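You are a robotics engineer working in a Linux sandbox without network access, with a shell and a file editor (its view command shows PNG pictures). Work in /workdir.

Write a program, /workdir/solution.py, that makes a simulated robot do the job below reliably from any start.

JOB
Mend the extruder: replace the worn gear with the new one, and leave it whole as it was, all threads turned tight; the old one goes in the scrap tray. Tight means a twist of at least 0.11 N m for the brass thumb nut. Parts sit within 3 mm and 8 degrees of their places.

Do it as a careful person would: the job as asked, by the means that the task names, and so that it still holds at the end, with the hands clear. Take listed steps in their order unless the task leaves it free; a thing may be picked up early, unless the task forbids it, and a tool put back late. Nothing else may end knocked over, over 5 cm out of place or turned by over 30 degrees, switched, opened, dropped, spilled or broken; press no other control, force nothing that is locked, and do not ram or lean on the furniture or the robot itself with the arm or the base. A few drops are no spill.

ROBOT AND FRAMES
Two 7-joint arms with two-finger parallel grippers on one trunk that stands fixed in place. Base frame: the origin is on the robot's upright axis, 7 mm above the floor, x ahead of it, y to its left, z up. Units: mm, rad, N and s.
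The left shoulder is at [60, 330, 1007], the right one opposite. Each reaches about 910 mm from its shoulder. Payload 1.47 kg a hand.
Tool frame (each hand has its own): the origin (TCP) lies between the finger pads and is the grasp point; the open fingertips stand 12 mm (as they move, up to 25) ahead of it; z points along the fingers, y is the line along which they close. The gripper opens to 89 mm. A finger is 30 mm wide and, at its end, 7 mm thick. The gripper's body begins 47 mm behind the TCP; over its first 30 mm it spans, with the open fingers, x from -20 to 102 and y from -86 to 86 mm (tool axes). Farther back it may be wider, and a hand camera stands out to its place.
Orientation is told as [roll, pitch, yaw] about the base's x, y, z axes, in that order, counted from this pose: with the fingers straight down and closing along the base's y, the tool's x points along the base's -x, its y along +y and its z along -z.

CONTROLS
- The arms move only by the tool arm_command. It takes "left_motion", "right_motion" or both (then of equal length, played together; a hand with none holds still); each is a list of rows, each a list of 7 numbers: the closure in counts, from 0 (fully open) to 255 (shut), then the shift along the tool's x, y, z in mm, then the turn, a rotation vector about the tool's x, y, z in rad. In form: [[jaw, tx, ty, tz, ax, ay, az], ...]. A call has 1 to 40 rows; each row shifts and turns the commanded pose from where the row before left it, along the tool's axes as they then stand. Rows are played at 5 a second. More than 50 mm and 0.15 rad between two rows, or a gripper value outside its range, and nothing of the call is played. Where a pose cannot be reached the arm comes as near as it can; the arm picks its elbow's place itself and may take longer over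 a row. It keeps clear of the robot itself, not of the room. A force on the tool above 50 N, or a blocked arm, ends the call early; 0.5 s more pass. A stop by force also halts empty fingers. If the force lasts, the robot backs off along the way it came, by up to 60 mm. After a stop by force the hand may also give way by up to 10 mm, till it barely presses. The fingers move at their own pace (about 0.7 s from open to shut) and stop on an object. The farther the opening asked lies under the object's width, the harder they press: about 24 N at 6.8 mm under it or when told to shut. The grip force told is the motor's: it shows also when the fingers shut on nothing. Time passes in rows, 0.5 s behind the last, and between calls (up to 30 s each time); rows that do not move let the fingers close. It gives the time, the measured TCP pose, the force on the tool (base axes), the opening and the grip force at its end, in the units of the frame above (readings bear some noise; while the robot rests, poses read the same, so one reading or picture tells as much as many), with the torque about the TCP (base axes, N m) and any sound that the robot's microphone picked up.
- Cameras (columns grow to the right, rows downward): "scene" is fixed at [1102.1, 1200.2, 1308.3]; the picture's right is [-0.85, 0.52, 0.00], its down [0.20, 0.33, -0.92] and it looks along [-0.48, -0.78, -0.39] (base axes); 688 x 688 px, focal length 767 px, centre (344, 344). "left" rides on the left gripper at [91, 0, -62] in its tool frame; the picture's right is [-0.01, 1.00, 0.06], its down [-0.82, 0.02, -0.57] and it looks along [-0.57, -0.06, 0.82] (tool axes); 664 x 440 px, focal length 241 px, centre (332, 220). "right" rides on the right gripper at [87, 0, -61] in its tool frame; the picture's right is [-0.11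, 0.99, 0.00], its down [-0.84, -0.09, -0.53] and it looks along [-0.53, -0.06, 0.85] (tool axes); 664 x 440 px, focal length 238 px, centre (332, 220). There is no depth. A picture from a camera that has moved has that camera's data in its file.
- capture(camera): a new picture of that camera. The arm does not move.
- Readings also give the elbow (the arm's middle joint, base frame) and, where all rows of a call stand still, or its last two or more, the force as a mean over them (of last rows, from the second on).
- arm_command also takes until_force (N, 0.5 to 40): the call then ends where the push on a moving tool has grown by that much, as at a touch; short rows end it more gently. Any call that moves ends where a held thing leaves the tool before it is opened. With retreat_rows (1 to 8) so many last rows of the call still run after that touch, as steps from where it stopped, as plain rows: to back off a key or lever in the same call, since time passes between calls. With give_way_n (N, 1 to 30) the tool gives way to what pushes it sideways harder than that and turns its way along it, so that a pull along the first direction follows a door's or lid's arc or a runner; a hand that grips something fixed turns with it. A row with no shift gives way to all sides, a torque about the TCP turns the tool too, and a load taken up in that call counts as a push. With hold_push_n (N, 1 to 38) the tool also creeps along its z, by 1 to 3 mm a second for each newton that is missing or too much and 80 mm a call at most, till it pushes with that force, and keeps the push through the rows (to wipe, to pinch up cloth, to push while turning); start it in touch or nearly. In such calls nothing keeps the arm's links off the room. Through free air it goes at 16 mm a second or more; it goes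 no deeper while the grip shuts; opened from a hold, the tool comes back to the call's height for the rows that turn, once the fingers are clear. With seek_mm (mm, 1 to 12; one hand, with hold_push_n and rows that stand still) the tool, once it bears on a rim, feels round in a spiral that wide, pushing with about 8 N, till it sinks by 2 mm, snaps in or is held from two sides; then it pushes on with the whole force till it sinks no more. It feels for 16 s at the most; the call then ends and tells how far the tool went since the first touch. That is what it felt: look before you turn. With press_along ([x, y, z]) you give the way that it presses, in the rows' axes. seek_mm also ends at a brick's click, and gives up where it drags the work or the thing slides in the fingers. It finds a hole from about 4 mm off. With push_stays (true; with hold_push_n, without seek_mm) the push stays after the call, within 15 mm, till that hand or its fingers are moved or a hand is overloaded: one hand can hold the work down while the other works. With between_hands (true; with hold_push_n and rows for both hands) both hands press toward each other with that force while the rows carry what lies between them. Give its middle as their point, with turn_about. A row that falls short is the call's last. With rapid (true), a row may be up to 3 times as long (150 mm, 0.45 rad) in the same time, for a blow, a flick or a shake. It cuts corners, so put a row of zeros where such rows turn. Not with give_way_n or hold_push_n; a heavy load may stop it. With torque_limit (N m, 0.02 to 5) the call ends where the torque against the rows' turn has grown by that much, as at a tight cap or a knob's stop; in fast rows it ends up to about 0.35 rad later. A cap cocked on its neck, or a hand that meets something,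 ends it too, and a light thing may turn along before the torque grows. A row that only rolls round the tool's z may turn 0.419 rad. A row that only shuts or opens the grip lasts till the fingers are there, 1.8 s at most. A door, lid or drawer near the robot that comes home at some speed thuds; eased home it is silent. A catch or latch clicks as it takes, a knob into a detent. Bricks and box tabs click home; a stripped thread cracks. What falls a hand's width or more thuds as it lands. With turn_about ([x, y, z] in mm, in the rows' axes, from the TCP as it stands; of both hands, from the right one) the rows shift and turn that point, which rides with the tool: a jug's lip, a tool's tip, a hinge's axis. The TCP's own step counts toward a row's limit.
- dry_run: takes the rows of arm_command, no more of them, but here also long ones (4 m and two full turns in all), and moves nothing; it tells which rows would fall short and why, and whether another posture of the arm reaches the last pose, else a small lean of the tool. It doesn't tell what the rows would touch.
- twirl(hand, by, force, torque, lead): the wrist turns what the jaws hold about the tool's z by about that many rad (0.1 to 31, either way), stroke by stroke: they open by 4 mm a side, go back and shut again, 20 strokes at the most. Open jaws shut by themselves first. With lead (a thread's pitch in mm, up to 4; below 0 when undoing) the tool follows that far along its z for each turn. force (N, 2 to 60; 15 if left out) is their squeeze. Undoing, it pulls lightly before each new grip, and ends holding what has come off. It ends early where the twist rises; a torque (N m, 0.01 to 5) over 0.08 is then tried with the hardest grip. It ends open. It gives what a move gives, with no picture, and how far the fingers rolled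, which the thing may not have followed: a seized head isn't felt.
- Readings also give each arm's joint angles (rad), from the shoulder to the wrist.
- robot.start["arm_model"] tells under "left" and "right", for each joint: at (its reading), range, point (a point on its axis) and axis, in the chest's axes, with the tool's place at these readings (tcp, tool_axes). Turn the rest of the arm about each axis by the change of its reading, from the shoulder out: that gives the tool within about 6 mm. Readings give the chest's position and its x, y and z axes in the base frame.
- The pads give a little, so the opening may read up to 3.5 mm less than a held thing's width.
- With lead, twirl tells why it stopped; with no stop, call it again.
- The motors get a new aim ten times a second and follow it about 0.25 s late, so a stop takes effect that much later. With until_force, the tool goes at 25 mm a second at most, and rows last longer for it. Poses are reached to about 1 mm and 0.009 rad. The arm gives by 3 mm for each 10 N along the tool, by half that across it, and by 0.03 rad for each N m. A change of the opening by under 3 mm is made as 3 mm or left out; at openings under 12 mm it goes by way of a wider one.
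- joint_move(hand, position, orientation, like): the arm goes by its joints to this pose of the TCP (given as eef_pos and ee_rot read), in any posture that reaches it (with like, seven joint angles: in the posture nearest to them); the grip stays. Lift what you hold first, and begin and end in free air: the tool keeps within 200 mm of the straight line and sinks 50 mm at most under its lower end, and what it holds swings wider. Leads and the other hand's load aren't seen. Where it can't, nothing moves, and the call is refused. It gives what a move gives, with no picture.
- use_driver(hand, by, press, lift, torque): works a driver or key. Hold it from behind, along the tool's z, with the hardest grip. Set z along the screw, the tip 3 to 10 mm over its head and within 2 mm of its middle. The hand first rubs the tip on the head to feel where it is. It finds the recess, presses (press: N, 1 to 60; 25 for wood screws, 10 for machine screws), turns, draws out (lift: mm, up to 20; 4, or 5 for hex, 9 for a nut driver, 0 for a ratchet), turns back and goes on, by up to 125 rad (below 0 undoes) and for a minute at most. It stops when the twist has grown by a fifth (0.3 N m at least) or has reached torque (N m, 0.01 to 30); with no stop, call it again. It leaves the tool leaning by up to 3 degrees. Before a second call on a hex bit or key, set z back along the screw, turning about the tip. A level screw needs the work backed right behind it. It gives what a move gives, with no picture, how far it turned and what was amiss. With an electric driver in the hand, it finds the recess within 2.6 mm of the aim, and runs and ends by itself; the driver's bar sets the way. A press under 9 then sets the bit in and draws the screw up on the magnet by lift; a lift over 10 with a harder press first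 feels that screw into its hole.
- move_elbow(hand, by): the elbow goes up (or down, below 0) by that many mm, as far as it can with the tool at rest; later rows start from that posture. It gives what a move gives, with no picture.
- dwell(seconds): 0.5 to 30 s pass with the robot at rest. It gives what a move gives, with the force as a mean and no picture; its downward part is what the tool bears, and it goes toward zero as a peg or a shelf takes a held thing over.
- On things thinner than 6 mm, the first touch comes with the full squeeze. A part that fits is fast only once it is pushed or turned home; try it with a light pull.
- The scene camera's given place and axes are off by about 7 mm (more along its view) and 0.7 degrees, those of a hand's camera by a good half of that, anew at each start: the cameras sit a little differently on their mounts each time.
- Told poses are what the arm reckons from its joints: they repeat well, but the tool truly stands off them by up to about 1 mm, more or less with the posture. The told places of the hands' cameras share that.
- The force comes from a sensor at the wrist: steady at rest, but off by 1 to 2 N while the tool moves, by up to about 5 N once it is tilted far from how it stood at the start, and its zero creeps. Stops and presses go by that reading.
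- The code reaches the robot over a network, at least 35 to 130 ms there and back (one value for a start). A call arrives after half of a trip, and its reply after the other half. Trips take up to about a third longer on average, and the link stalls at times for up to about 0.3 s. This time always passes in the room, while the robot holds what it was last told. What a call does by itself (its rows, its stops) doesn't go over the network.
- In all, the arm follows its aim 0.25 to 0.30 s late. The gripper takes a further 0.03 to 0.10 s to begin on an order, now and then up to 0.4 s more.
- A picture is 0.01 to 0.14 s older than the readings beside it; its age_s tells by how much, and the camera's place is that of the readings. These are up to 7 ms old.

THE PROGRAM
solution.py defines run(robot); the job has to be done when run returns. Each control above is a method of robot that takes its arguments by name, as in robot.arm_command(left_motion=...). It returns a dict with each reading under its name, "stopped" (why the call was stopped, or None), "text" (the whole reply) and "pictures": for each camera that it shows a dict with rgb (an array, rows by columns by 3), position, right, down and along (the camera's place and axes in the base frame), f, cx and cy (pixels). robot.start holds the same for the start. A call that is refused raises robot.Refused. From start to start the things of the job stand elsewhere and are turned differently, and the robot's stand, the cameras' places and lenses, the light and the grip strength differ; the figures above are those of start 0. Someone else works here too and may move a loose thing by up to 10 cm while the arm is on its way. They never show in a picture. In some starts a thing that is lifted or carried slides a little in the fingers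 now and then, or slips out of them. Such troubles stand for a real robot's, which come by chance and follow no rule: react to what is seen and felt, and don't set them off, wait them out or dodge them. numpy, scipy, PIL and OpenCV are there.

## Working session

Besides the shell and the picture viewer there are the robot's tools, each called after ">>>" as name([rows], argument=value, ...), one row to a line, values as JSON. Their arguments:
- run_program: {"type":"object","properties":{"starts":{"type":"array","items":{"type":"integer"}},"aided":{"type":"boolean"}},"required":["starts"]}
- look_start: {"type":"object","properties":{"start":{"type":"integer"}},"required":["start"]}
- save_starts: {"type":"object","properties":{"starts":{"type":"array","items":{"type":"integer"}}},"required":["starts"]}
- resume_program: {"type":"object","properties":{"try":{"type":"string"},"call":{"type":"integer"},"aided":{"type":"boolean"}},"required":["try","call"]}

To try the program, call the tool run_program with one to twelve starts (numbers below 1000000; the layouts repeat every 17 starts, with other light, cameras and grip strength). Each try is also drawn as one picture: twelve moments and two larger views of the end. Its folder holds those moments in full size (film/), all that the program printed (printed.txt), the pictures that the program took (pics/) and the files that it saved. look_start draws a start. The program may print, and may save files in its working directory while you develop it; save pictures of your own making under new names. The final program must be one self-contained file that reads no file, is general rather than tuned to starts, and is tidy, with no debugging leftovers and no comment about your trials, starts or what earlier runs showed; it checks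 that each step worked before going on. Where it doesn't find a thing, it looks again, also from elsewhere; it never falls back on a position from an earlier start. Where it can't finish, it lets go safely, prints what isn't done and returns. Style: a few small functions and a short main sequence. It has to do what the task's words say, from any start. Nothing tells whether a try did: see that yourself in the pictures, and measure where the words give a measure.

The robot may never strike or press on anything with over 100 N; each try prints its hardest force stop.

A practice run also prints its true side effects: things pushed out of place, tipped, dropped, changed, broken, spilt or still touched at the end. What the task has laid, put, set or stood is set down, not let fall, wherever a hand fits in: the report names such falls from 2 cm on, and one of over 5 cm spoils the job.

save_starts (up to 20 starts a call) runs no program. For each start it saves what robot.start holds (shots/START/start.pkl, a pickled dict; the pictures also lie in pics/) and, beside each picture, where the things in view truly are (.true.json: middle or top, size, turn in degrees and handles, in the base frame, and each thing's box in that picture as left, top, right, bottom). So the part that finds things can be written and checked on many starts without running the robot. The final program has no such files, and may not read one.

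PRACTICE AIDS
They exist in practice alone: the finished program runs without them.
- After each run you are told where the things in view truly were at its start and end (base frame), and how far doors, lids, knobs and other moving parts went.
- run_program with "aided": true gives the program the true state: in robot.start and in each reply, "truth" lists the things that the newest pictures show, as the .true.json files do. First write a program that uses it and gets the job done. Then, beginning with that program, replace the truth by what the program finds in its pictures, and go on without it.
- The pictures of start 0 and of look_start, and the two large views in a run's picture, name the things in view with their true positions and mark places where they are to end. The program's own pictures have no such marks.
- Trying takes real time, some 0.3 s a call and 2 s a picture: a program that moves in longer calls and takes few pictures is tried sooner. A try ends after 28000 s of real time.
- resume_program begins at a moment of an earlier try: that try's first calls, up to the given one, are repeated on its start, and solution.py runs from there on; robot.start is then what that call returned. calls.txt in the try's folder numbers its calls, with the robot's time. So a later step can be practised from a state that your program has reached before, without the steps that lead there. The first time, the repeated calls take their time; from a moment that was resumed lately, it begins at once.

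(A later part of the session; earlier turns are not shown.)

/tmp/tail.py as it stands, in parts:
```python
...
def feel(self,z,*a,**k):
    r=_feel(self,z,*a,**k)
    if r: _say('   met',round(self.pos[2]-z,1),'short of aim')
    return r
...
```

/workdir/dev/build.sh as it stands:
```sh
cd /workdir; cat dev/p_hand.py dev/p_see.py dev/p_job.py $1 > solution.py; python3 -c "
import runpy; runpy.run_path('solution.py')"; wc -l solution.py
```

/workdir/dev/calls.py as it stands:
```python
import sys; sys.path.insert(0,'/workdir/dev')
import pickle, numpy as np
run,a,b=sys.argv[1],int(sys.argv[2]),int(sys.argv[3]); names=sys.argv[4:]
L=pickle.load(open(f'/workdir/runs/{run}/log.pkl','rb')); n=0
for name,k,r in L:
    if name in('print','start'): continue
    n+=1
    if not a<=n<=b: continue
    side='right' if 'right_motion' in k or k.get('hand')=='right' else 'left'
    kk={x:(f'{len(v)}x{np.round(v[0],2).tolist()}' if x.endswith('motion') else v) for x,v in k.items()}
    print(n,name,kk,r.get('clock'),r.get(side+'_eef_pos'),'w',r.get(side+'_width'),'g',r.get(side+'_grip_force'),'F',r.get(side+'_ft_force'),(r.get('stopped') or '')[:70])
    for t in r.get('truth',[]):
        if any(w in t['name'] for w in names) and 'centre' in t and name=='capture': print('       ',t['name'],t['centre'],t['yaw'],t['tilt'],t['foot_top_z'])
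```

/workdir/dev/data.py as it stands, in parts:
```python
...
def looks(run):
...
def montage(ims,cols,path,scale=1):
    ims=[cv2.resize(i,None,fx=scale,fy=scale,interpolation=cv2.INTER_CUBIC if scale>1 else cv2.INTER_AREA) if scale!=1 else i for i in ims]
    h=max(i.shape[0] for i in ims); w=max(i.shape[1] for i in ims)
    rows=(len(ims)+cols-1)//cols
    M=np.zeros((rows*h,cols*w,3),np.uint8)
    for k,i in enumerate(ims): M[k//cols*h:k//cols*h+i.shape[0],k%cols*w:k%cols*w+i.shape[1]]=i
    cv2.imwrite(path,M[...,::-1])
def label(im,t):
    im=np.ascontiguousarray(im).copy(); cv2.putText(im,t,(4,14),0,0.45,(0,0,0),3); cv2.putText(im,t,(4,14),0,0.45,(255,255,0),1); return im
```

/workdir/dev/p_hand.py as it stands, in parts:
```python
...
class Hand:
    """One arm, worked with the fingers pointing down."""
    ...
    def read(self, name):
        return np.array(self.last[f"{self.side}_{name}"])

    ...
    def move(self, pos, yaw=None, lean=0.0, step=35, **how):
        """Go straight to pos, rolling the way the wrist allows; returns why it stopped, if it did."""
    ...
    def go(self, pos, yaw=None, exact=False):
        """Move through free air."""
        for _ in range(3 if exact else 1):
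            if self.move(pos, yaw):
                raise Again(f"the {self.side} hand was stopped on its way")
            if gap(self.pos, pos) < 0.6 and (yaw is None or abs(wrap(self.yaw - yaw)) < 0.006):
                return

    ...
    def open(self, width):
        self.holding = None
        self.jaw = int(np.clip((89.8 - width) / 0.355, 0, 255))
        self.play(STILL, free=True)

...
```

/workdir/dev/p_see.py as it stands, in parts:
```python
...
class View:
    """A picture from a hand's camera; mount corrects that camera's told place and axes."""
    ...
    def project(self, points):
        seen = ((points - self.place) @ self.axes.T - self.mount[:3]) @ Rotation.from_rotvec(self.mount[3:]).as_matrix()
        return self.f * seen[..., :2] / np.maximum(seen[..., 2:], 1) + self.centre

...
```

>>> run_program(starts=[110,111,100], aided=true)

```text
start 110: the program ran to its end; ended at 262 s after 103 calls; force stops 0; side effects: none; picture: runs/022_start110/film.png
truly, at the start (base frame, mm): extruder middle [612.0, 165.0, 908.0], turned -145.0 degrees; new gear middle [572.0, -13.0, 867.0], turned -118.0 degrees; gear cover middle [612.0, 165.0, 922.0], turned -145.0 degrees; finned cooler middle [612.0, 165.0, 936.0], turned -145.0 degrees; cooling fan middle [612.0, 165.0, 947.0], turned -145.0 degrees; brass thumb nut middle [616.0, 190.0, 959.0], turned 111.0 degrees; brass thumb nut middle [607.0, 139.0, 959.0], turned -145.0 degrees; scrap tray top [557.0, -180.0, 859.0], turned -83.0 degrees; scrap tray middle [557.0, -180.0, 874.0], turned -83.0 degrees; spares tray middle [593.0, 1.0, 870.0], turned -93.0 degrees
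truly, at the end (base frame, mm): extruder middle [612.0, 165.0, 908.0], turned -145.0 degrees; new gear middle [572.0, -13.0, 867.0], turned -118.0 degrees; gear cover middle [612.0, 165.0, 922.0], turned -145.0 degrees; finned cooler middle [612.0, 165.0, 936.0], turned -145.0 degrees; cooling fan middle [612.0, 165.0, 947.0], turned -145.0 degrees; brass thumb nut middle [684.0, 23.0, 862.0], turned 43.0 degrees; brass thumb nut middle [607.0, 139.0, 959.0], turned -145.0 degrees; scrap tray top [557.0, -180.0, 859.0], turned -83.0 degrees; spares tray middle [593.0, 1.0, 870.0], turned -93.0 degrees; kit board middle [832.0, 74.0, 861.0], turned -116.0 degrees; sleeved wire on its holder middle [715.0, -160.0, 866.0], turned -62.0 degrees; hot air gun trigger middle [855.0, -82.0, 874.0], slid to -0.0 (shut 0.0, open 9.0); hot air gun middle [838.0, -84.0, 874.0], turned -88.0 degrees; scrap tray middle [557.0, -180.0, 874.0], turned -83.0 degrees; solder reel middle [908.0, 45.0, 871.0], turned -88.0 degrees; soldering iron middle [834.0, 223.0, 896.0], turned -88.0 degrees
truly, parts that move: reflow hot plate start key slides from 0 (shut) to 3 (open) mm: -0 at the start, -0 to -0 on the way, -0 at the end; brass wool slides from 0 (shut) to 10 (open) mm: -0 at the start, -0 to -0 on the way, -0 at the end; hot air gun trigger slides from 0 (shut) to 9 (open) mm: -0 at the start, -0 to -0 on the way, -0 at the end
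[54] Trying again: the thumb nut slipped out of the fingers.
[59] Trying again: the thumb nut is out of the left hand's reach.
[63] Trying again: the thumb nut is out of the left hand's reach.
[67] Trying again: the thumb nut is out of the left hand's reach.
[71] Trying again: the thumb nut is out of the left hand's reach.
[75] Trying again: the thumb nut is out of the left hand's reach.
[79] Trying again: the thumb nut is out of the left hand's reach.
[83] Trying again: the thumb nut is out of the left hand's reach.
[87] Trying again: the thumb nut is out of the left hand's reach.
[91] Trying again: the thumb nut is out of the left hand's reach.
[95] Trying again: the thumb nut is out of the left hand's reach.
[99] Trying again: the thumb nut is out of the left hand's reach.
[103] Trying again: the thumb nut is out of the left hand's reach.
[103] EXC Failed('it went amiss too often')

start 111: the program ran to its end; ended at 741 s after 324 calls; force stops 0; side effects: none; picture: runs/022_start111/film.png
truly, at the start (base frame, mm): extruder middle [592.0, 210.0, 907.0], turned -159.0 degrees; new gear middle [571.0, 7.0, 865.0], turned -69.0 degrees; gear cover middle [592.0, 210.0, 922.0], turned -159.0 degrees; finned cooler middle [592.0, 210.0, 936.0], turned -159.0 degrees; cooling fan middle [592.0, 210.0, 948.0], turned -159.0 degrees; brass thumb nut middle [603.0, 234.0, 960.0], turned -159.0 degrees; brass thumb nut middle [581.0, 186.0, 960.0], turned -159.0 degrees; scrap tray top [537.0, -213.0, 858.0], turned -140.0 degrees; spares tray middle [576.0, -10.0, 868.0], turned -106.0 degrees; scrap tray middle [537.0, -213.0, 873.0], turned -140.0 degrees
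truly, at the end (base frame, mm): extruder middle [591.0, 213.0, 907.0], turned -156.0 degrees; new gear middle [624.0, 126.0, 862.0], turned -125.0 degrees; gear cover middle [591.0, 213.0, 922.0], turned -156.0 degrees; finned cooler middle [591.0, 213.0, 936.0], turned -156.0 degrees; cooling fan middle [591.0, 213.0, 948.0], turned -156.0 degrees; brass thumb nut middle [601.0, 238.0, 960.0], turned -99.0 degrees; brass thumb nut middle [582.0, 188.0, 960.0], turned -156.0 degrees; scrap tray top [537.0, -213.0, 858.0], turned -140.0 degrees; scrap tray middle [537.0, -213.0, 873.0], turned -140.0 degrees; rechargeable battery middle [657.0, -502.0, 878.0], turned -33.0 degrees; extruder leaflet middle [599.0, 694.0, 989.0], turned -94.0 degrees
truly, parts that move: reflow hot plate start key slides from 0 (shut) to 3 (open) mm: -0 at the start, -0 to -0 on the way, -0 at the end; brass wool slides from 0 (shut) to 10 (open) mm: -0 at the start, -0 to -0 on the way, -0 at the end; hot air gun trigger slides from 0 (shut) to 9 (open) mm: -0 at the start, -0 to -0 on the way, -0 at the end
[64] lying False 3.28 -3.32
[221] lying True 0.2 -2.95
[305] Trying again: the new gear had to be stood up.

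start 100: the program ran to its end; ended at 671 s after 340 calls; force stops 0; side effects: none; picture: runs/022_start100/film.png
truly, at the start (base frame, mm): extruder middle [694.0, 273.0, 912.0], turned -88.0 degrees; new gear middle [640.0, 65.0, 873.0], turned -102.0 degrees; gear cover middle [694.0, 273.0, 926.0], turned -88.0 degrees; finned cooler middle [694.0, 273.0, 940.0], turned -88.0 degrees; cooling fan middle [694.0, 273.0, 951.0], turned -88.0 degrees; brass thumb nut middle [676.0, 290.0, 963.0], turned 26.0 degrees; brass thumb nut middle [713.0, 255.0, 962.0], turned -88.0 degrees; scrap tray top [672.0, -191.0, 866.0], turned -104.0 degrees
truly, at the end (base frame, mm): extruder middle [687.0, 216.0, 912.0], turned -61.0 degrees; new gear middle [640.0, 65.0, 873.0], turned -102.0 degrees; gear cover middle [687.0, 216.0, 926.0], turned -59.0 degrees; finned cooler middle [687.0, 216.0, 940.0], turned -59.0 degrees; cooling fan middle [688.0, 215.0, 951.0], turned -60.0 degrees; brass thumb nut middle [663.0, 223.0, 963.0], turned 12.0 degrees; brass thumb nut middle [943.0, 263.0, 870.0], turned -3.0 degrees; scrap tray top [672.0, -191.0, 866.0], turned -104.0 degrees; reflow hot plate start key middle [857.0, 299.0, 887.0], slid to -0.0 (shut 0.0, open 3.0); reflow hot plate middle [927.0, 332.0, 894.0], turned -94.0 degrees; soldering iron middle [907.0, 203.0, 902.0], turned -94.0 degrees; soldering iron rest middle [927.0, 202.0, 887.0], turned -94.0 degrees; kit board middle [820.0, 80.0, 867.0], turned -111.0 degrees; spares tray middle [663.0, 58.0, 876.0], turned -85.0 degrees; pasted board middle [845.0, 480.0, 864.0], turned -131.0 degrees; brass wool middle [980.0, 98.0, 882.0], slid to -0.0 (shut 0.0, open 10.0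)
truly, parts that move: reflow hot plate start key slides from 0 (shut) to 3 (open) mm: -0 at the start, -0 to -0 on the way, -0 at the end; brass wool slides from 0 (shut) to 10 (open) mm: -0 at the start, -0 to -0 on the way, -0 at the end
[62] lying False -4.24 -3.11
[82] Trying again: the left arm fell short.
[117] lying True 1.58 -3.11
[204] Trying again: the thumb nut had to be stood up.
[243] Trying again: the thumb nut did not come tight.
[257] Trying again: the fingers missed the thumb nut.
[273] Trying again: the thumb nut slipped out of the fingers.
[286] Trying again: the thumb nut is no longer there.
[299] Trying again: the thumb nut is no longer there.
[316] Trying again: the thumb nut is out of the left hand's reach.
[320] Trying again: the thumb nut is out of the left hand's reach.
[324] Trying again: the thumb nut is out of the left hand's reach.
[328] Trying again: the thumb nut is out of the left hand's reach.
[332] Trying again: the thumb nut is out of the left hand's reach.
[336] Trying again: the thumb nut is out of the left hand's reach.
[340] Trying again: the thumb nut is out of the left hand's reach.
[340] EXC Failed('it went amiss too often')
```

```bash
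cd /workdir; mv dev/sol_018.py dev/sol_022.py; python3 dev/calls.py 022_start110 42 59 nut | cut -c1-230;  echo; python3 dev/calls.py 022_start111 50 64 nut | cut -c1-230; grep "seen\|find new" runs/022_start111/trace.txt | awk -F'[][]' '$2>=215' | cut -c1-130 | uniq -w 20
```

```text
42 arm_command {'left_motion': '1x[255.0, -0.04, -0.03, -17.91, -0.0, 0.0, 0.0]'} 189.8 [615.7, 190.6, 1012.2] w 16.3 g 26.3 F [0.2, -0.5, -0.1] 
43 arm_command {'left_motion': '30x[255.0, -2.56, -2.47, -0.0, -0.0, -0.0, 0.13]'} 196.5 [672.3, 99.5, 1013.1] w 16.3 g 25.4 F [0.0, -0.4, 0.8] 
44 arm_command {'left_motion': '31x[255.0, 0.0, 0.01, 4.46, -0.0, 0.0, 0.0]', 'until_force': 3} 203.3 [671.7, 99.7, 883.3] w 16.3 g 26.6 F [0.1, -0.3, 0.6] stopped in row 31 (left hand): the force on the tool changed by as muc
45 arm_command {'left_motion': '1x[174.0, 0.0, 0.0, 0.0, 0.0, 0.0, 0.0]'} 204.3 [671.7, 99.8, 883.2] w 28.9 g 0.1 F [0.4, -0.5, 0.2] 
46 arm_command {'left_motion': '4x[174.0, -0.06, -0.1, -32.21, -0.0, 0.0, 0.0]'} 205.9 [671.6, 100.3, 1012.9] w 28.9 g 0.0 F [0.2, -0.5, 0.6] 
47 arm_command {'left_motion': '1x[174.0, 0.29, 0.16, 0.4, 0.0, -0.0, 0.05]'} 206.7 [672.8, 99.5, 1012.2] w 28.9 g 0.1 F [0.3, -0.4, 0.4] 
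48 dwell {'seconds': 0.5} 207.9 [672.8, 99.5, 1012.1] w 28.9 g 0.0 F [0.2, -0.2, 0.2] 
49 capture {'camera': 'left'} None None w None g None F None 
        brass thumb nut [672.0, 100.0, 862.0] 53.0 0 [856.0, 868.0]
        brass thumb nut [607.0, 139.0, 959.0] -145.0 0 [953.0, 965.0]
50 arm_command {'left_motion': '1x[174.0, 7.22, 0.03, 0.03, 0.0, -0.0, -0.0]'} 209.0 [676.3, 94.9, 1011.7] w 28.9 g 0.1 F [0.0, -0.5, 0.5] 
51 arm_command {'left_motion': '1x[174.0, 0.0, 0.0, 0.0, 0.0, 0.0, 0.0]'} 209.8 [676.1, 94.7, 1011.4] w 28.9 g 0.1 F [-0.2, -0.4, 0.2] 
52 arm_command {'left_motion': '29x[174.0, 0.03, 0.0, 4.42, -0.0, 0.01, 0.0]', 'until_force': 3} 216.3 [676.5, 94.1, 884.4] w 28.9 g 0.1 F [-0.2, -0.5, 0.3] 
53 arm_command {'left_motion': '1x[255.0, 0.0, 0.0, 0.0, 0.0, 0.0, 0.0]'} 217.5 [676.3, 93.7, 884.3] w 0.0 g 21.0 F [0.0, -0.5, 0.2] 
54 arm_command {'left_motion': '4x[255.0, 0.06, -0.0, -31.95, -0.0, -0.0, 0.0]'} 219.2 [676.5, 94.2, 1012.1] w 0.0 g 21.0 F [-0.1, -0.5, 0.5] 
55 arm_command {'left_motion': '1x[224.0, 0.0, 0.0, 0.0, 0.0, 0.0, 0.0]'} 220.3 [676.5, 94.2, 1012.2] w 10.6 g 0.1 F [0.1, -0.6, -0.1] 
56 arm_command {'left_motion': '1x[55.0, 0.0, 0.0, 0.0, 0.0, 0.0, 0.0]'} 221.7 [676.5, 94.2, 1012.2] w 69.9 g 0.0 F [0.1, -0.5, 0.0] 
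57 arm_command {'left_motion': '2x[55.0, -0.02, -0.03, 0.04, -0.0, -0.0, 0.09]'} 222.8 [676.4, 94.0, 1012.4] w 69.9 g 0.0 F [0.4, -0.5, 0.3] 
58 dwell {'seconds': 0.5} 223.9 [676.4, 94.0, 1012.3] w 69.9 g 0.1 F [0.2, -0.6, 0.3] 
59 capture {'camera': 'left'} None None w None g None F None 
        brass thumb nut [684.0, 23.0, 862.0] 43.0 0 [856.0, 868.0]
        brass thumb nut [607.0, 139.0, 959.0] -145.0 0 [953.0, 965.0]

50 dwell {'seconds': 0.5} 236.0 [624.9, 123.9, 1012.7] w 29.2 g 0.1 F [0.3, -0.1, 0.0] 
51 capture {'camera': 'left'} None None w None g None F None 
        brass thumb nut [626.0, 125.0, 860.0] -51.0 0 [854.0, 867.0]
        brass thumb nut [582.0, 186.0, 960.0] -159.0 0 [953.0, 966.0]
52 arm_command {'left_motion': '1x[173.0, 8.94, 0.39, 0.26, 0.0, 0.0, -0.0]'} 237.2 [626.3, 115.1, 1011.9] w 29.2 g 0.2 F [0.3, 0.0, -0.1] 
53 arm_command {'left_motion': '1x[173.0, 0.0, 0.0, 0.0, 0.0, 0.0, 0.0]'} 238.1 [626.3, 115.2, 1011.8] w 29.2 g 0.0 F [0.3, -0.2, -0.1] 
54 arm_command {'left_motion': '29x[173.0, 0.01, -0.01, 4.47, 0.0, 0.0, -0.0]', 'until_force': 3} 244.6 [626.8, 114.4, 881.5] w 29.2 g 0.2 F [0.3, 0.1, 0.1] 
55 arm_command {'left_motion': '1x[255.0, 0.0, 0.0, 0.0, 0.0, 0.0, 0.0]'} 245.7 [626.5, 114.6, 881.6] w 17.2 g 28.3 F [0.2, 0.0, 0.5] 
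56 arm_command {'left_motion': '4x[255.0, 0.07, -0.1, -32.7, -0.0, -0.0, -0.0]'} 247.4 [626.5, 114.7, 1012.9] w 17.2 g 28.1 F [0.4, -0.1, -0.3] 
57 arm_command {'left_motion': '10x[255.0, 1.3, 4.64, 0.02, 0.0, 0.0, -0.12]'} 250.1 [584.5, 91.6, 1012.2] w 17.2 g 27.7 F [-0.2, -0.2, -0.1] 
58 arm_command {'left_motion': '9x[255.0, 0.0, 0.0, 0.0, 0.0, 0.12, 0.0]'} 252.8 [583.9, 91.1, 1012.9] w 17.2 g 28.2 F [0.3, -0.1, 0.4] 
59 arm_command {'left_motion': '31x[255.0, -4.0, -0.0, 2.04, 0.0, 0.0, 0.0]', 'until_force': 3} 259.8 [583.5, 92.1, 881.4] w 17.2 g 27.7 F [0.2, 0.0, 0.6] stopped in row 31 (left hand): the force on the tool changed by as muc
60 arm_command {'left_motion': '1x[173.0, 0.0, 0.0, 0.0, 0.0, 0.0, 0.0]'} 260.9 [583.4, 92.1, 881.3] w 28.3 g 0.1 F [0.3, -0.2, 0.0] 
61 arm_command {'left_motion': '9x[173.0, 12.96, 0.02, -6.63, 0.0, -0.12, 0.0]'} 263.8 [582.9, 91.4, 1012.7] w 28.3 g 0.0 F [0.0, 0.0, 0.2] 
62 arm_command {'left_motion': '1x[173.0, 0.26, -0.4, 0.15, -0.0, 0.0, 0.0]'} 264.6 [583.3, 91.8, 1012.3] w 28.3 g 0.0 F [0.2, -0.1, 0.0] 
63 dwell {'seconds': 0.5} 265.8 [583.3, 91.8, 1012.4] w 28.3 g 0.1 F [0.3, -0.2, 0.0] 
64 capture {'camera': 'left'} None None w None g None F None 
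        brass thumb nut [605.0, 88.0, 860.0] -20.0 0 [854.0, 867.0]
        brass thumb nut [582.0, 186.0, 960.0] -159.0 0 [953.0, 966.0]
[221]    find new gear True [576.9 333.7] w 14.8 m 0.64 err [-1.1 -1.3] dz 3.3 yaw 0.0 tilt 90
[225]    find new gear True [576.6 334.3] w 14.8 m 0.61 err [-1.4 -0.7] dz 3.3 yaw 0.0 tilt 90
[225]   seen True True view 12.17 err -8.01 [576.63 334.33]
[229]    find new gear True [578.2 335.1] w 14.8 m 0.83 err [0.2 0.1] dz 3.3 yaw 0.0 tilt 90
[229]   seen True True view 12.17 err -3.03 [578.19 335.16]
[234]    find new gear True [577.1 333.2] w 14.8 m 0.78 err [-0.9 -1.8] dz 3.3 yaw 0.0 tilt 90
[234]   seen True True view -9.32 err 1.11 [577.12 333.17]
[238]    find new gear True [578.2 333.8] w 14.8 m 0.83 err [ 0.2 -1.2] dz 3.3 yaw 0.0 tilt 90
[238]   seen True True view -9.32 err 5.75 [578.16 333.79]
[243]    find new gear True [578.7 331. ] w 14.8 m 0.79 err [ 0.7 -4. ] dz 3.3 yaw 0.0 tilt 90
[243]   seen True True view -30.8 err 15.79 [578.7  330.97]
[247]    find new gear True [578.6 331.9] w 14.8 m 0.71 err [ 0.6 -3.1] dz 3.3 yaw 0.0 tilt 90
[247]   seen True True view -30.8 err 9.78 [578.56 331.91]
[252]    find new gear True [579.  330.6] w 14.8 m 0.77 err [ 1.  -4.4] dz 3.3 yaw 0.0 tilt 90
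[252]   seen True True view -52.29 err 13.87 [579.02 330.61]
[256]    find new gear True [578.3 331.3] w 14.8 m 0.67 err [ 0.3 -3.7] dz 3.3 yaw 0.0 tilt 90
[256]   seen True True view -52.29 err 7.78 [578.13 331.4 ]
[261]    find new gear True [577.9 332.9] w 14.8 m 0.53 err [-0.1 -2.1] dz 3.3 yaw 0.0 tilt 90
[261]   seen True True view -73.77 err 16.15 [577.84 332.84]
[265]    find new gear True [578.  330.9] w 14.8 m 0.79 err [ 0.  -4.1] dz 3.3 yaw 0.0 tilt 90
[265]   seen True True view 84.74 err -5.37 [578.01 330.94]
[269]    find new gear True [577.6 332.2] w 14.8 m 0.62 err [-0.4 -2.8] dz 3.3 yaw 0.0 tilt 90
[269]   seen True True view 63.25 err 52.85 [577.62 332.24]
[273]    find new gear True [578.  332.5] w 14.8 m 0.63 err [ 0.  -2.5] dz 3.3 yaw 0.0 tilt 90
[273]   seen True True view 41.77 err -49.11 [578.04 332.45]
[277]    find new gear True [577.6 331.2] w 14.8 m 0.62 err [-0.4 -3.8] dz 3.3 yaw 0.0 tilt 90
[277]   seen True True view 41.77 err -24.58 [577.56 331.16]
[282]    find new gear True [578.  332.9] w 14.8 m 0.81 err [-0.  -2.1] dz 3.3 yaw 0.0 tilt 90
[282]   seen True True view 20.28 err -15.25 [578.   332.87]
[286]    find new gear True [577.5 332.6] w 14.8 m 0.84 err [-0.5 -2.4] dz 3.3 yaw 0.0 tilt 90
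[286]   seen True True view 20.28 err -20.52 [577.48 332.57]
[291]    find new gear True [576.8 333.6] w 14.8 m 0.70 err [-1.2 -1.4] dz 3.3 yaw 0.0 tilt 90
[296]    find new gear True [578.  334.6] w 14.8 m 0.85 err [ 0.  -0.4] dz 3.3 yaw 0.0 tilt 90
[309]    find new gear True [575.1 332.1] w 14.8 m 1.00 
[314]    find new gear True [575.8 332.9] w 14.8 m 0.84 
```

```bash
cd /workdir; awk -F'[][]' '$2>=105 && $2<=300' runs/022_start100/trace.txt | grep -v "best_grip\|straight_over" | cut -c1-130 | uniq -w 20
```

```text
[108] < free_spot:thumb nut [688. 156.] -6.25
[108] > set_down:left:thumb nut
[112]    met 7.8 short of aim
[114] > locate:left:thumb nut
[117]    find spares tray True [666.4  60.1] w 96.4 m 0.84 err [3.4 2.1] dz 14.2 yaw -0.1 tilt 0
[117]    find thumb nut True [700.4 155.1] w 16.2 m 0.74 err [-0.6  0.1] dz 4.2 yaw 0.0 tilt 90
[117] lying True 1.58 -3.11
[121]    find thumb nut True [701.9 153.9] w 16.2 m 0.55 err [ 0.9 -1.1] dz 4.2 yaw 0.0 tilt 90
[121]   seen True True view 5.94 err -85.18 [703.2  154.17]
[125]    find thumb nut True [700.1 154.2] w 16.2 m 0.82 err [-0.9 -0.8] dz 4.2 yaw 0.0 tilt 90
[125]   seen True True view 5.94 err 9.16 [700.1  154.15]
[130]    find thumb nut True [702.  152.8] w 16.2 m 0.74 err [ 1.  -2.2] dz 4.2 yaw 0.0 tilt 90
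[130]   seen True True view -15.54 err 74.16 [701.92 152.84]
[134]    find thumb nut True [701.7 151.8] w 16.2 m 0.52 err [ 0.7 -3.2] dz 4.2 yaw 0.0 tilt 90
[134]   seen True True view -37.03 err 52.26 [701.82 151.74]
[138]    find thumb nut True [701.9 152.5] w 16.2 m 0.58 err [ 0.9 -2.5] dz 4.2 yaw 0.0 tilt 90
[138]   seen True True view -58.52 err 29.23 [701.89 152.57]
[142]    find thumb nut True [699.3 152.9] w 16.2 m 0.59 err [-1.7 -2.1] dz 4.2 yaw 0.0 tilt 90
[142]   seen True True view -80.0 err 9.06 [699.34 152.93]
[146]    find thumb nut True [699.3 152.8] w 16.2 m 0.60 err [-1.7 -2.2] dz 4.2 yaw 0.0 tilt 90
[146]   seen True True view -80.0 err 9.01 [699.28 152.78]
[151]    find thumb nut True [699.2 153.3] w 16.2 m 0.70 err [-1.8 -1.7] dz 4.2 yaw 0.0 tilt 90
[151]   seen True True view 78.51 err -13.17 [699.17 153.28]
[155]    find thumb nut True [699.4 153. ] w 16.2 m 0.68 err [-1.6 -2. ] dz 4.2 yaw 0.0 tilt 90
[155]   seen True True view 78.51 err -13.06 [699.42 152.98]
[160]    find thumb nut True [699.4 152.9] w 16.2 m 0.86 err [-1.6 -2.1] dz 4.2 yaw 0.0 tilt 90
[160]   seen True True view 57.03 err -34.45 [699.37 152.94]
[164]    find thumb nut True [699.6 153.7] w 16.2 m 0.82 err [-1.4 -1.3] dz 4.2 yaw 0.0 tilt 90
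[164]   seen True True view 57.03 err -34.88 [699.61 153.71]
[170]    find thumb nut True [699.2 153.6] w 16.2 m 0.86 err [-1.8 -1.4] dz 4.2 yaw 0.0 tilt 90
[170]   seen True True view 35.54 err -56.46 [699.21 153.61]
[174]    find thumb nut True [699.5 154. ] w 16.2 m 0.81 err [-1.5 -1. ] dz 4.2 yaw 0.0 tilt 90
[174]   seen True True view 35.54 err 3.41 [699.5  154.01]
[179]    find thumb nut True [699.  154.1] w 16.2 m 0.86 err [-2.  -0.9] dz 4.2 yaw 0.0 tilt 90
[179]   seen True True view 14.05 err -78.21 [699.04 154.12]
[183]    find thumb nut True [699.5 154. ] w 16.2 m 0.82 err [-1.5 -1. ] dz 4.2 yaw 0.0 tilt 90
[183]   seen True True view 14.05 err 1.39 [699.48 154.01]
[183] > put_on:thumb nut
[185] > locate:left:thumb nut
[188]    find spares tray True [664.8  56.7] w 94.5 m 0.76 err [ 1.8 -1.3] dz 14.2 yaw 0.1 tilt 0
[188]    find thumb nut True [699.9 153.2] w 16.2 m 0.67 err [-1.1 -1.8] dz 4.2 yaw 0.0 tilt 90
[188] > pick:left:thumb nut
[188] > close_in:left:thumb nut
[194]    find thumb nut True [699.8 154. ] w 16.2 m 0.82 err [-1.2 -1. ] dz 4.2 yaw 0.0 tilt 90
[197] < free_spot:thumb nut [688. 156.] -6.25
[197] > set_down:left:thumb nut
[202]    met 5.7 short of aim
[204] Trying again: the thumb nut had to be stood up.
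[204] > put_on:thumb nut
[205] > locate:left:thumb nut
[208]    find spares tray True [666.2  59.8] w 96.5 m 0.91 
[208]    find thumb nut True [701.8 156.5] w 16.2 m 1.00 
[208] > pick:left:thumb nut
[208] > close_in:left:thumb nut
[214]    find thumb nut True [699.4 154.2] w 16.2 m 0.83 
[221]    find extruder True [694.  270.8] w 122.1 m 0.78 err [-1.  -1.2] dz 0.2 yaw -0.2 tilt 0
[225]    met 11.2 short of aim
[226]   KEY the left tool went since the first touch [-5.0, -0.5, -5.5]
[226] > start_thread
[229] < start_thread True
[231] > tighten:thumb nut
[236]    find extruder True [694.  270.7] w 122.1 m 0.77 err [-1.  -1.3] dz 0.2 yaw -0.1 tilt 0
[236]    find thumb nut False [712.2 253.2] w 16.2 m 0.00 err [ 35.2 -35.8] dz 2.6 yaw 0.0 tilt 0
[240]   STOP the jaws are shut, and hold nothing
[240]   twirl 0.0 [712.1, 253.2, 989.0]
[241]   STOP the jaws are shut, and hold nothing
[241]   twirl 0.0 [712.1, 253.2, 989.0]
[242]   STOP the jaws are shut, and hold nothing
[242]   twirl 0.0 [712.1, 253.2, 989.0]
[243]   STOP the jaws are shut, and hold nothing
[243]   twirl 0.0 [712.1, 253.2, 989.0]
[243] Trying again: the thumb nut did not come tight.
[244] > tighten:thumb nut
[244] > put_on:thumb nut
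[246] > locate:left:thumb nut
[249]    find thumb nut False [711.6 256.2] w 16.2 m 0.00 err [ 34.6 -32.8] dz -87.3 yaw 0.0 tilt 0
[249] > pick:left:thumb nut
[249] > close_in:left:thumb nut
[254]    find thumb nut False [682.5 283.1] w 16.2 m 0.00 err [ 5.5 -5.9] dz -87.3 yaw 0.0 tilt 0
[257]   STOP stopped in row 1 (left hand): the held thing left the tool; the commanded pose is now the measured one
[257] Trying again: the fingers missed the thumb nut.
[258] > tighten:thumb nut
[258] > put_on:thumb nut
[260] > locate:left:thumb nut
[263]    find thumb nut True [641.9 328.5] w 16.2 m 0.67 err [-35.1  39.5] dz -87.3 yaw 0.0 tilt 0
[263] > pick:left:thumb nut
[263] > close_in:left:thumb nut
[268]    find thumb nut False [680.2 284.3] w 16.2 m 0.00 err [ 3.2 -4.7] dz -87.3 yaw 0.0 tilt 0
[271] > move_clear:left:thumb nut
[271] < free_spot:thumb nut [688. 172.] -4.68
[271] > set_down:left:thumb nut
[273]   STOP stopped in row 6 (left hand): the held thing left the tool; the commanded pose is now the measured one
[273] Trying again: the thumb nut slipped out of the fingers.
[274] > tighten:thumb nut
[274] > put_on:thumb nut
[275] > locate:left:thumb nut
[278]    find thumb nut False [687.3 181.4] w 16.2 m 0.00 err [ 24.3 -41.6] dz -93.8 yaw 0.0 tilt 0
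[281]    find thumb nut True [601. 233.] w 16.2 m 0.55 err [-62.  10.] dz -93.8 yaw 0.0 tilt 0
[281] > pick:left:thumb nut
[281] > close_in:left:thumb nut
[286]    find thumb nut False [600.9 233.4] w 16.2 m 0.00 err [-62.1  10.4] dz -93.8 yaw 0.0 tilt 0
[286] Trying again: the thumb nut is no longer there.
[286] > tighten:thumb nut
[286] > put_on:thumb nut
[288] > locate:left:thumb nut
[291]    find thumb nut False [600.9 233.4] w 16.2 m 0.00 err [-62.1  10.4] dz -93.8 yaw 0.0 tilt 0
[294]    find thumb nut True [524.  254.2] w 16.2 m 0.53 err [-139.    31.2] dz -93.8 yaw 0.0 tilt 0
[294] > pick:left:thumb nut
[294] > close_in:left:thumb nut
[299]    find thumb nut False [523.4 255.2] w 16.2 m 0.00 err [-139.6   32.2] dz -93.8 yaw 0.0 tilt 0
[299] Trying again: the thumb nut is no longer there.
[299] > tighten:thumb nut
[299] > put_on:thumb nut
```

```bash
cd /workdir; python3 dev/calls.py 022_start100 192 236 nut | grep -v dwell | cut -c1-250; python3 - <<'E'
import sys; sys.path.insert(0,'/workdir/dev')
from lib import *
ims=[]
for run,ns,xy in(('022_start100',[121,125,130,134,146,155,164,174,183,194,208,214],[700,154,872]),('022_start111',[229,238,247,256,265,269,273,277,286,296,309,314],[577,334,862])):
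    st,K=looks(run)
    for k in K:
        if k['n'] in ns:
            v=View(k['pic'],np.zeros(6)); c=v.project(np.array(xy)); h=30
            ims.append(label(cv2.resize(cv2.getRectSubPix(k['pic']['rgb'],(2*h,2*h),(float(c[0]),float(c[1]))),(260,260),interpolation=cv2.INTER_CUBIC),f"{run[9:]} {k['n']}"))
            if k['n'] in ns[-2:]: print([t for t in k['truth'] if 'nut' in t['name'] or 'new' in t['name']])
montage(ims,6,'out/a.png')
E
```

```text
192 arm_command {'left_motion': '7x[176.0, 0.0, 0.0, 4.22, 0.0, 0.0, -0.0]', 'until_force': 6} 448.8 [700.5, 153.4, 931.4] w 27.2 g 0.0 F [-0.1, -0.3, -0.1] 
194 capture {'camera': 'left'} None None w None g None F None 
        brass thumb nut [677.0, 289.0, 963.0] 25.0 0 [957.0, 969.0]
        brass thumb nut [701.0, 155.0, 870.0] -81.0 90 [858.0, 882.0]
195 arm_command {'left_motion': '2x[176.0, 4.18, -1.14, 3.0, 0.0, 0.0, -0.09]'} 451.2 [708.3, 156.4, 925.3] w 27.2 g 0.1 F [0.2, -0.2, 0.0] 
196 arm_command {'left_motion': '8x[176.0, 0.0, 0.0, 4.27, 0.0, 0.0, -0.0]', 'until_force': 3} 453.5 [708.3, 156.9, 891.1] w 27.2 g 0.1 F [0.0, 0.1, -0.1] 
197 arm_command {'left_motion': '1x[255.0, 0.0, 0.0, 0.0, 0.0, 0.0, 0.0]'} 454.7 [708.3, 156.9, 891.2] w 16.0 g 28.2 F [0.2, 0.1, 0.3] 
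198 arm_command {'left_motion': '2x[255.0, 0.0, 0.0, -32.15, 0.0, 0.0, 0.0]'} 455.9 [707.7, 156.1, 955.4] w 16.0 g 28.2 F [-0.2, 0.2, -0.3] 
199 arm_command {'left_motion': '2x[255.0, -3.36, -2.03, -30.03, 0.0, 0.0, 0.0]'} 457.1 [700.2, 158.8, 1015.6] w 16.0 g 27.3 F [-0.1, -0.5, -0.2] 
200 arm_command {'left_motion': '2x[255.0, -6.28, -0.44, 0.02, 0.0, 0.0, 0.13]'} 458.1 [688.3, 156.0, 1014.8] w 16.0 g 28.2 F [0.2, 0.1, -0.5] 
201 arm_command {'left_motion': '9x[255.0, 0.0, 0.0, 0.0, -0.0, 0.12, -0.0]'} 460.5 [688.3, 155.9, 1015.4] w 16.0 g 28.1 F [-0.3, -0.2, -0.4] 
202 arm_command {'left_motion': '30x[255.0, -3.95, -0.01, 2.02, 0.0, 0.0, 0.0]', 'until_force': 3} 467.2 [688.1, 156.4, 887.8] w 16.0 g 28.2 F [0.2, -0.4, 0.2] stopped in row 30 (left hand): the force on the tool changed by as muc
203 arm_command {'left_motion': '1x[176.0, 0.0, 0.0, 0.0, 0.0, 0.0, 0.0]'} 468.3 [687.2, 155.8, 887.7] w 28.0 g 0.1 F [-0.1, -0.2, -0.2] 
204 arm_command {'left_motion': '9x[176.0, 12.67, -0.03, -6.4, -0.0, -0.13, -0.0]'} 470.8 [687.0, 155.3, 1014.8] w 28.0 g 0.0 F [-0.3, -0.1, -0.7] 
205 arm_command {'left_motion': '1x[55.0, 0.0, 0.0, 0.0, 0.0, 0.0, 0.0]'} 472.0 [687.5, 156.2, 1015.3] w 69.7 g 0.0 F [-0.6, -0.2, -0.5] 
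206 arm_command {'left_motion': '1x[55.0, 0.7, -0.43, -0.28, 0.0, -0.0, 0.0]'} 472.8 [687.5, 156.2, 1015.2] w 69.7 g 0.1 F [-0.4, -0.1, -0.6] 
208 capture {'camera': 'left'} None None w None g None F None 
209 arm_command {'left_motion': '17x[55.0, 0.73, -0.02, -0.01, 0.0, -0.0, 0.12]'} 478.4 [700.8, 157.0, 1016.0] w 69.7 g 0.1 F [-0.3, -0.4, -0.4] 
210 arm_command {'left_motion': '2x[55.0, -0.08, -0.75, 27.63, 0.0, 0.0, -0.0]'} 479.6 [701.8, 157.1, 960.9] w 69.7 g 0.0 F [0.0, 0.1, -0.5] 
211 arm_command {'left_motion': '1x[176.0, 0.0, 0.0, 0.0, 0.0, 0.0, 0.0]'} 480.8 [701.8, 156.7, 960.1] w 28.0 g 0.0 F [-0.2, -0.1, -0.3] 
212 arm_command {'left_motion': '7x[176.0, 0.01, -0.0, 4.18, 0.0, 0.0, -0.0]', 'until_force': 6} 482.8 [701.5, 157.1, 930.9] w 28.0 g 0.0 F [0.1, -0.1, -0.1] 
214 capture {'camera': 'left'} None None w None g None F None 
215 arm_command {'left_motion': '1x[176.0, 3.32, 0.69, 6.0, 0.0, -0.0, 0.0]'} 485.1 [699.8, 154.0, 925.6] w 28.0 g 0.0 F [-0.1, 0.1, -0.1] 
216 arm_command {'left_motion': '8x[176.0, 0.0, 0.0, 4.28, -0.0, 0.0, 0.0]', 'until_force': 3} 487.3 [700.0, 154.3, 890.4] w 28.0 g 0.0 F [-0.4, -0.4, -0.1] 
217 arm_command {'left_motion': '1x[255.0, 0.0, 0.0, 0.0, 0.0, 0.0, 0.0]'} 488.4 [700.0, 154.3, 890.6] w 16.0 g 27.8 F [-0.3, -0.3, 0.1] 
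218 arm_command {'left_motion': '4x[255.0, 0.04, 0.17, -31.23, 0.0, 0.0, -0.0]'} 489.8 [699.8, 154.7, 1014.4] w 16.0 g 27.6 F [-0.4, 0.2, -0.9] 
219 arm_command {'left_motion': '19x[255.0, -5.26, 3.21, -0.03, 0.0, 0.0, -0.13]'} 494.3 [693.4, 271.6, 1015.2] w 16.0 g 27.5 F [-0.3, -0.4, -0.8] 
221 capture {'camera': 'left'} None None w None g None F None 
        brass thumb nut [677.0, 289.0, 963.0] 25.0 0 [957.0, 969.0]
        brass thumb nut [691.0, 272.0, 992.0] 94.0 180 [986.0, 999.0]
222 arm_command {'left_motion': '1x[255.0, 12.18, 23.23, 9.73, 0.0, 0.0, 0.02]'} 496.7 [711.2, 253.1, 1005.1] w 16.0 g 28.2 F [-0.4, -0.1, -0.7] 
223 arm_command {'left_motion': '1x[255.0, 0.44, 0.06, -0.27, -0.0, 0.0, 0.0]'} 497.5 [712.9, 253.3, 1006.2] w 16.0 g 28.4 F [-0.3, -0.1, -0.4] 
224 arm_command {'left_motion': '1x[255.0, -0.41, -0.08, 0.28, -0.0, 0.0, 0.0]'} 498.3 [711.8, 252.5, 1004.8] w 16.0 g 27.6 F [-0.3, -0.4, -0.3] 
225 arm_command {'left_motion': '6x[255.0, 0.01, 0.0, 4.19, -0.0, 0.0, 0.0]', 'until_force': 4.0} 500.1 [712.0, 252.6, 991.3] w 16.0 g 27.8 F [-0.4, 0.1, 0.2] stopped in row 6 (left hand): the force on the tool changed by as much
226 arm_command {'left_motion': '3x[255.0, 0.0, 0.0, 0.0, 0.0, 0.0, 0.0]', 'hold_push_n': 8, 'seek_mm': 6} 517.4 [707.0, 252.1, 985.9] w 16.0 g 27.7 F [-9.0, -1.4, 9.5] 
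227 arm_command {'left_motion': '10x[255.0, 0.0, 0.0, 0.0, 0.0, 0.0, 0.3]', 'hold_push_n': 4} 520.0 [712.7, 259.0, 987.6] w 16.0 g 27.7 F [5.4, 3.1, 4.4] 
228 arm_command {'left_motion': '2x[255.0, -0.1, -0.0, -4.0, -0.0, 0.03, 0.0]', 'until_force': 8} 521.0 [709.0, 255.0, 990.8] w 16.0 g 28.2 F [-0.2, -0.1, -0.2] 
229 arm_command {'left_motion': '1x[255.0, -2.57, 1.0, 5.08, 0.0, -0.01, 0.0]'} 521.8 [711.6, 256.2, 989.0] w 16.0 g 28.3 F [0.3, -0.4, 3.3] 
230 arm_command {'left_motion': '1x[176.0, 0.0, 0.0, 0.0, 0.0, 0.0, 0.0]'} 523.3 [711.7, 256.2, 989.0] w 27.2 g 0.1 F [0.0, -0.2, -0.5] 
231 arm_command {'left_motion': '4x[176.0, 0.01, -0.01, -4.21, -0.0, -0.0, -0.0]', 'until_force': 10} 524.7 [711.6, 256.8, 1002.4] w 27.2 g 0.1 F [-0.3, 0.0, -0.6] 
232 arm_command {'left_motion': '1x[176.0, 0.03, 0.03, -11.49, 0.0, -0.0, 0.0]'} 525.5 [711.8, 257.0, 1012.8] w 27.2 g 0.1 F [-0.2, 0.1, -0.3] 
233 arm_command {'left_motion': '1x[55.0, 0.0, 0.0, 0.0, 0.0, 0.0, 0.0]'} 526.8 [711.7, 257.0, 1013.8] w 69.2 g 0.1 F [-0.4, -0.3, -0.5] 
234 arm_command {'left_motion': '23x[55.0, 0.44, 0.87, -0.06, 0.0, -0.0, -0.13]'} 532.0 [693.6, 270.7, 1015.7] w 69.2 g 0.1 F [-0.3, 0.0, -0.3] 
236 capture {'camera': 'left'} None None w None g None F None 
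        brass thumb nut [677.0, 289.0, 963.0] 25.0 0 [957.0, 969.0]
        brass thumb nut [943.0, 263.0, 870.0] -3.0 90 [860.0, 880.0]
[]
[]
[]
[]
```

View /workdir/out/a.png

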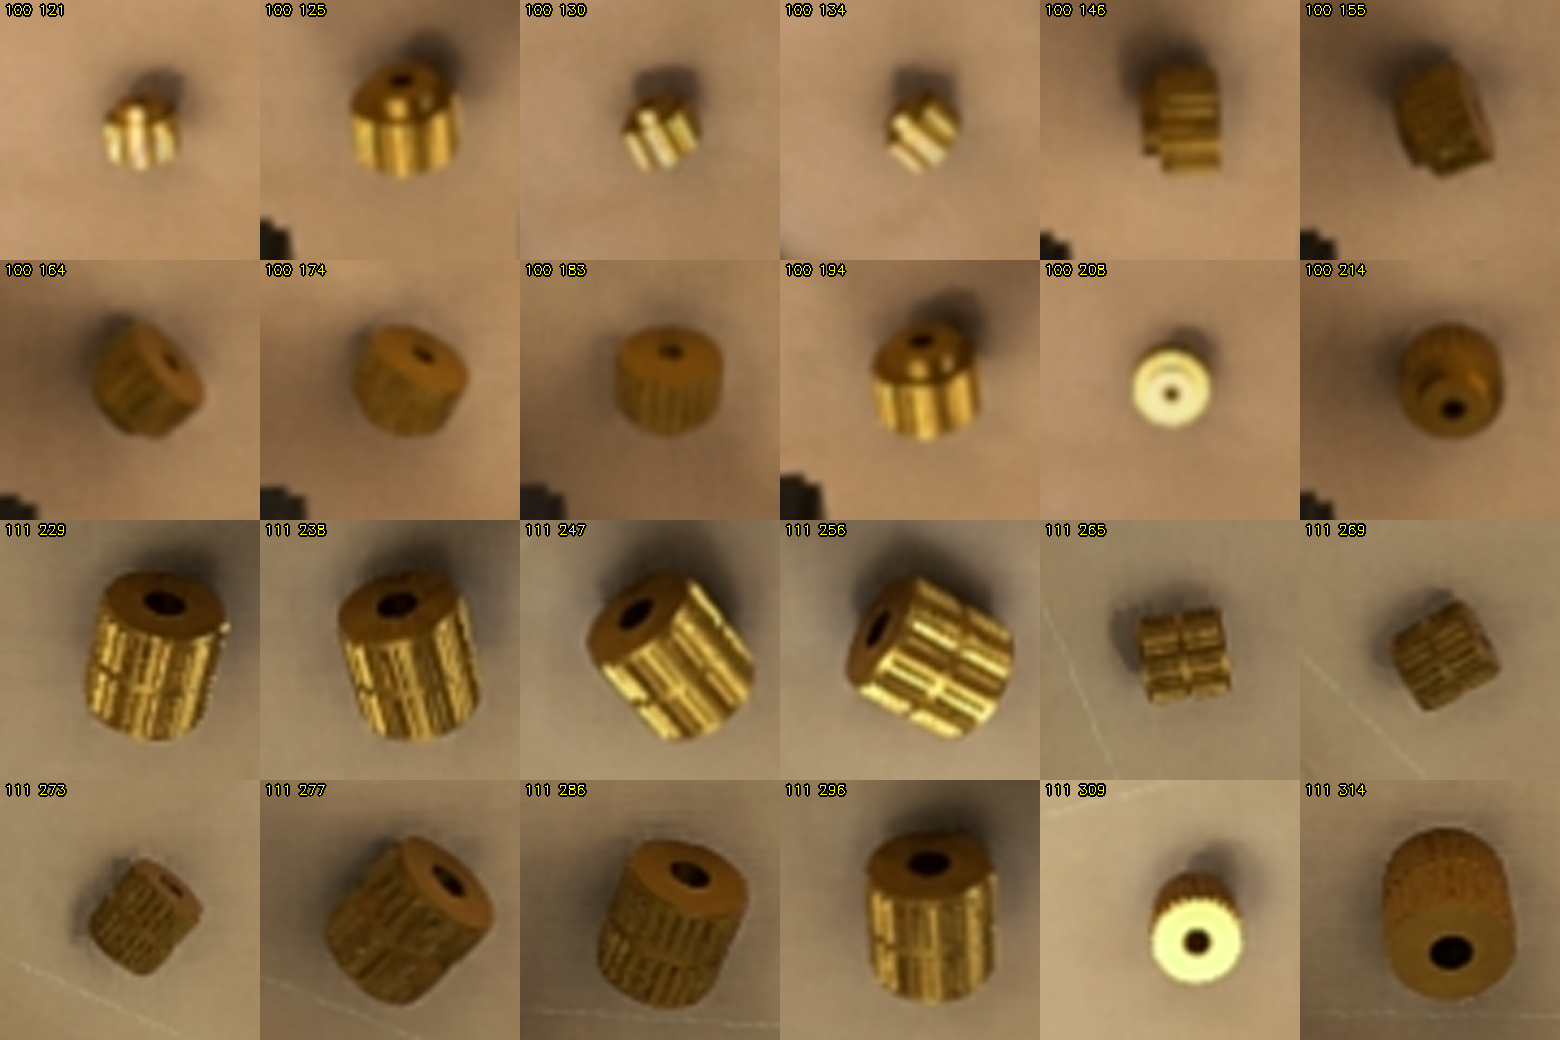

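```bash
cd /workdir; cat > dev/p_exp2.py <<'E'


def run(robot):
    hand = Hand(robot, "left"); hand.jaw = 255
    def tell(w):
        r = robot.capture(camera="left")
        print(w, hand.pos, hand.read("ee_rot"), hand.read("joint angles"), [(t['centre'], t['yaw'], t['tilt']) for t in r['truth'] if 'nut' in t['name']][:1])
    tell('held')
    hand.move(hand.aim, lean=1.1); tell('leaned')
    hand.feel(888, 3); tell('low')
    hand.feel(874, 3); tell('touch')
    hand.open(28); tell('open')
    hand.feel(920, 8); tell('up')
    hand.go([*hand.aim[:2], 1012]); tell('end')
E
cat dev/p_exp2.py dev/p_log.py > /tmp/tail.py; sh dev/build.sh /tmp/tail.py; sed -n 55,62p runs/022_start111/calls.txt | cut -c1-150
```

```text
1076 solution.py
55 245.7 s arm_command
56 247.4 s arm_command
57 250.1 s arm_command
58 252.8 s arm_command
59 259.8 s arm_command
60 260.9 s arm_command
61 263.8 s arm_command
62 264.6 s arm_command
```

>>> resume_program(try="022_start111", call=57, aided=true)

```text
start 111: the program ran to its end; ended at 269 s after 13 calls; force stops 0; side effects: none; picture: runs/023_start111/film.png
truly, at the start (base frame, mm): extruder middle [592.0, 210.0, 907.0], turned -159.0 degrees; new gear middle [571.0, 7.0, 865.0], turned -69.0 degrees; gear cover middle [592.0, 210.0, 922.0], turned -159.0 degrees; finned cooler middle [592.0, 210.0, 936.0], turned -159.0 degrees; cooling fan middle [592.0, 210.0, 948.0], turned -159.0 degrees; brass thumb nut middle [603.0, 234.0, 960.0], turned -159.0 degrees; brass thumb nut middle [581.0, 186.0, 960.0], turned -159.0 degrees; scrap tray top [537.0, -213.0, 858.0], turned -140.0 degrees; spares tray middle [576.0, -10.0, 868.0], turned -106.0 degrees; scrap tray middle [537.0, -213.0, 873.0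], turned -140.0 degrees
truly, at the end (base frame, mm): extruder middle [592.0, 210.0, 907.0], turned -159.0 degrees; new gear middle [571.0, 7.0, 865.0], turned -69.0 degrees; gear cover middle [592.0, 210.0, 922.0], turned -159.0 degrees; finned cooler middle [592.0, 210.0, 936.0], turned -159.0 degrees; cooling fan middle [592.0, 210.0, 948.0], turned -159.0 degrees; brass thumb nut middle [607.0, 86.0, 860.0], turned 0.0 degrees; brass thumb nut middle [582.0, 186.0, 960.0], turned -159.0 degrees; scrap tray top [537.0, -213.0, 858.0], turned -140.0 degrees; spares tray middle [576.0, -10.0, 868.0], turned -106.0 degrees; kit board middle [760.0, 18.0, 859.0], turned -59.0 degrees; soldering iron middle [821.0, 177.0, 894.0], turned -93.0 degrees; soldering iron rest middle [841.0, 176.0, 879.0], turned -93.0 degrees; sleeved wire on its holder middle [694.0, -179.0, 864.0], turned -117.0 degrees; brass wool middle [896.0, 72.0, 874.0], slid to -0.0 (shut 0.0, open 10.0); brass wool tip cleaner middle [896.0, 72.0, 865.0], turned -93.0 degrees; scrap tray middle [537.0, -213.0, 873.0], turned -140.0 degrees
truly, parts that move: reflow hot plate start key slides from 0 (shut) to 3 (open) mm: -0 at the start, -0 to -0 on the way, -0 at the end; brass wool slides from 0 (shut) to 10 (open) mm: -0 at the start, -0 to -0 on the way, -0 at the end
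[1] held [ 584.8   91.6 1012.1] [0.   0.   2.96] [ 0.8   0.38 -0.47  1.46  0.18  1.34  0.14] [([576.0, 95.0, 991.0], 17.0, 0)]
[3] leaned [ 585.    92.1 1012.7] [-0.01  1.1   2.96] [ 0.86 -0.03 -0.45  2.21 -2.13  0.25  2.24] [([599.0, 90.0, 994.0], 38.0, 63)]
[5] low [583.1  91.9 887.1] [-0.01  1.1   2.96] [ 0.88  0.23 -0.41  2.25 -2.59  0.44  2.85] [([598.0, 90.0, 869.0], 38.0, 63)]
[7] touch [583.9  91.7 881.4] [0.01 1.1  2.98] [ 0.87  0.25 -0.4   2.24 -2.61  0.44  2.88] [([598.0, 90.0, 863.0], 38.0, 63)]
[9] open [583.9  91.8 881.4] [0.01 1.1  2.98] [ 0.87  0.25 -0.4   2.24 -2.61  0.44  2.88] [([607.0, 86.0, 860.0], 0.0, 0)]
[11] up [583.4  92.1 919.2] [-0.01  1.1   2.96] [ 0.88  0.16 -0.42  2.24 -2.51  0.38  2.73] [([607.0, 86.0, 860.0], 0.0, 0)]
[13] end [ 583.6   92.3 1012. ] [-0.    0.    2.97] [ 0.68  0.35 -0.32  1.47  0.11  1.33  0.18] [([607.0, 86.0, 860.0], 0.0, 0)]
```

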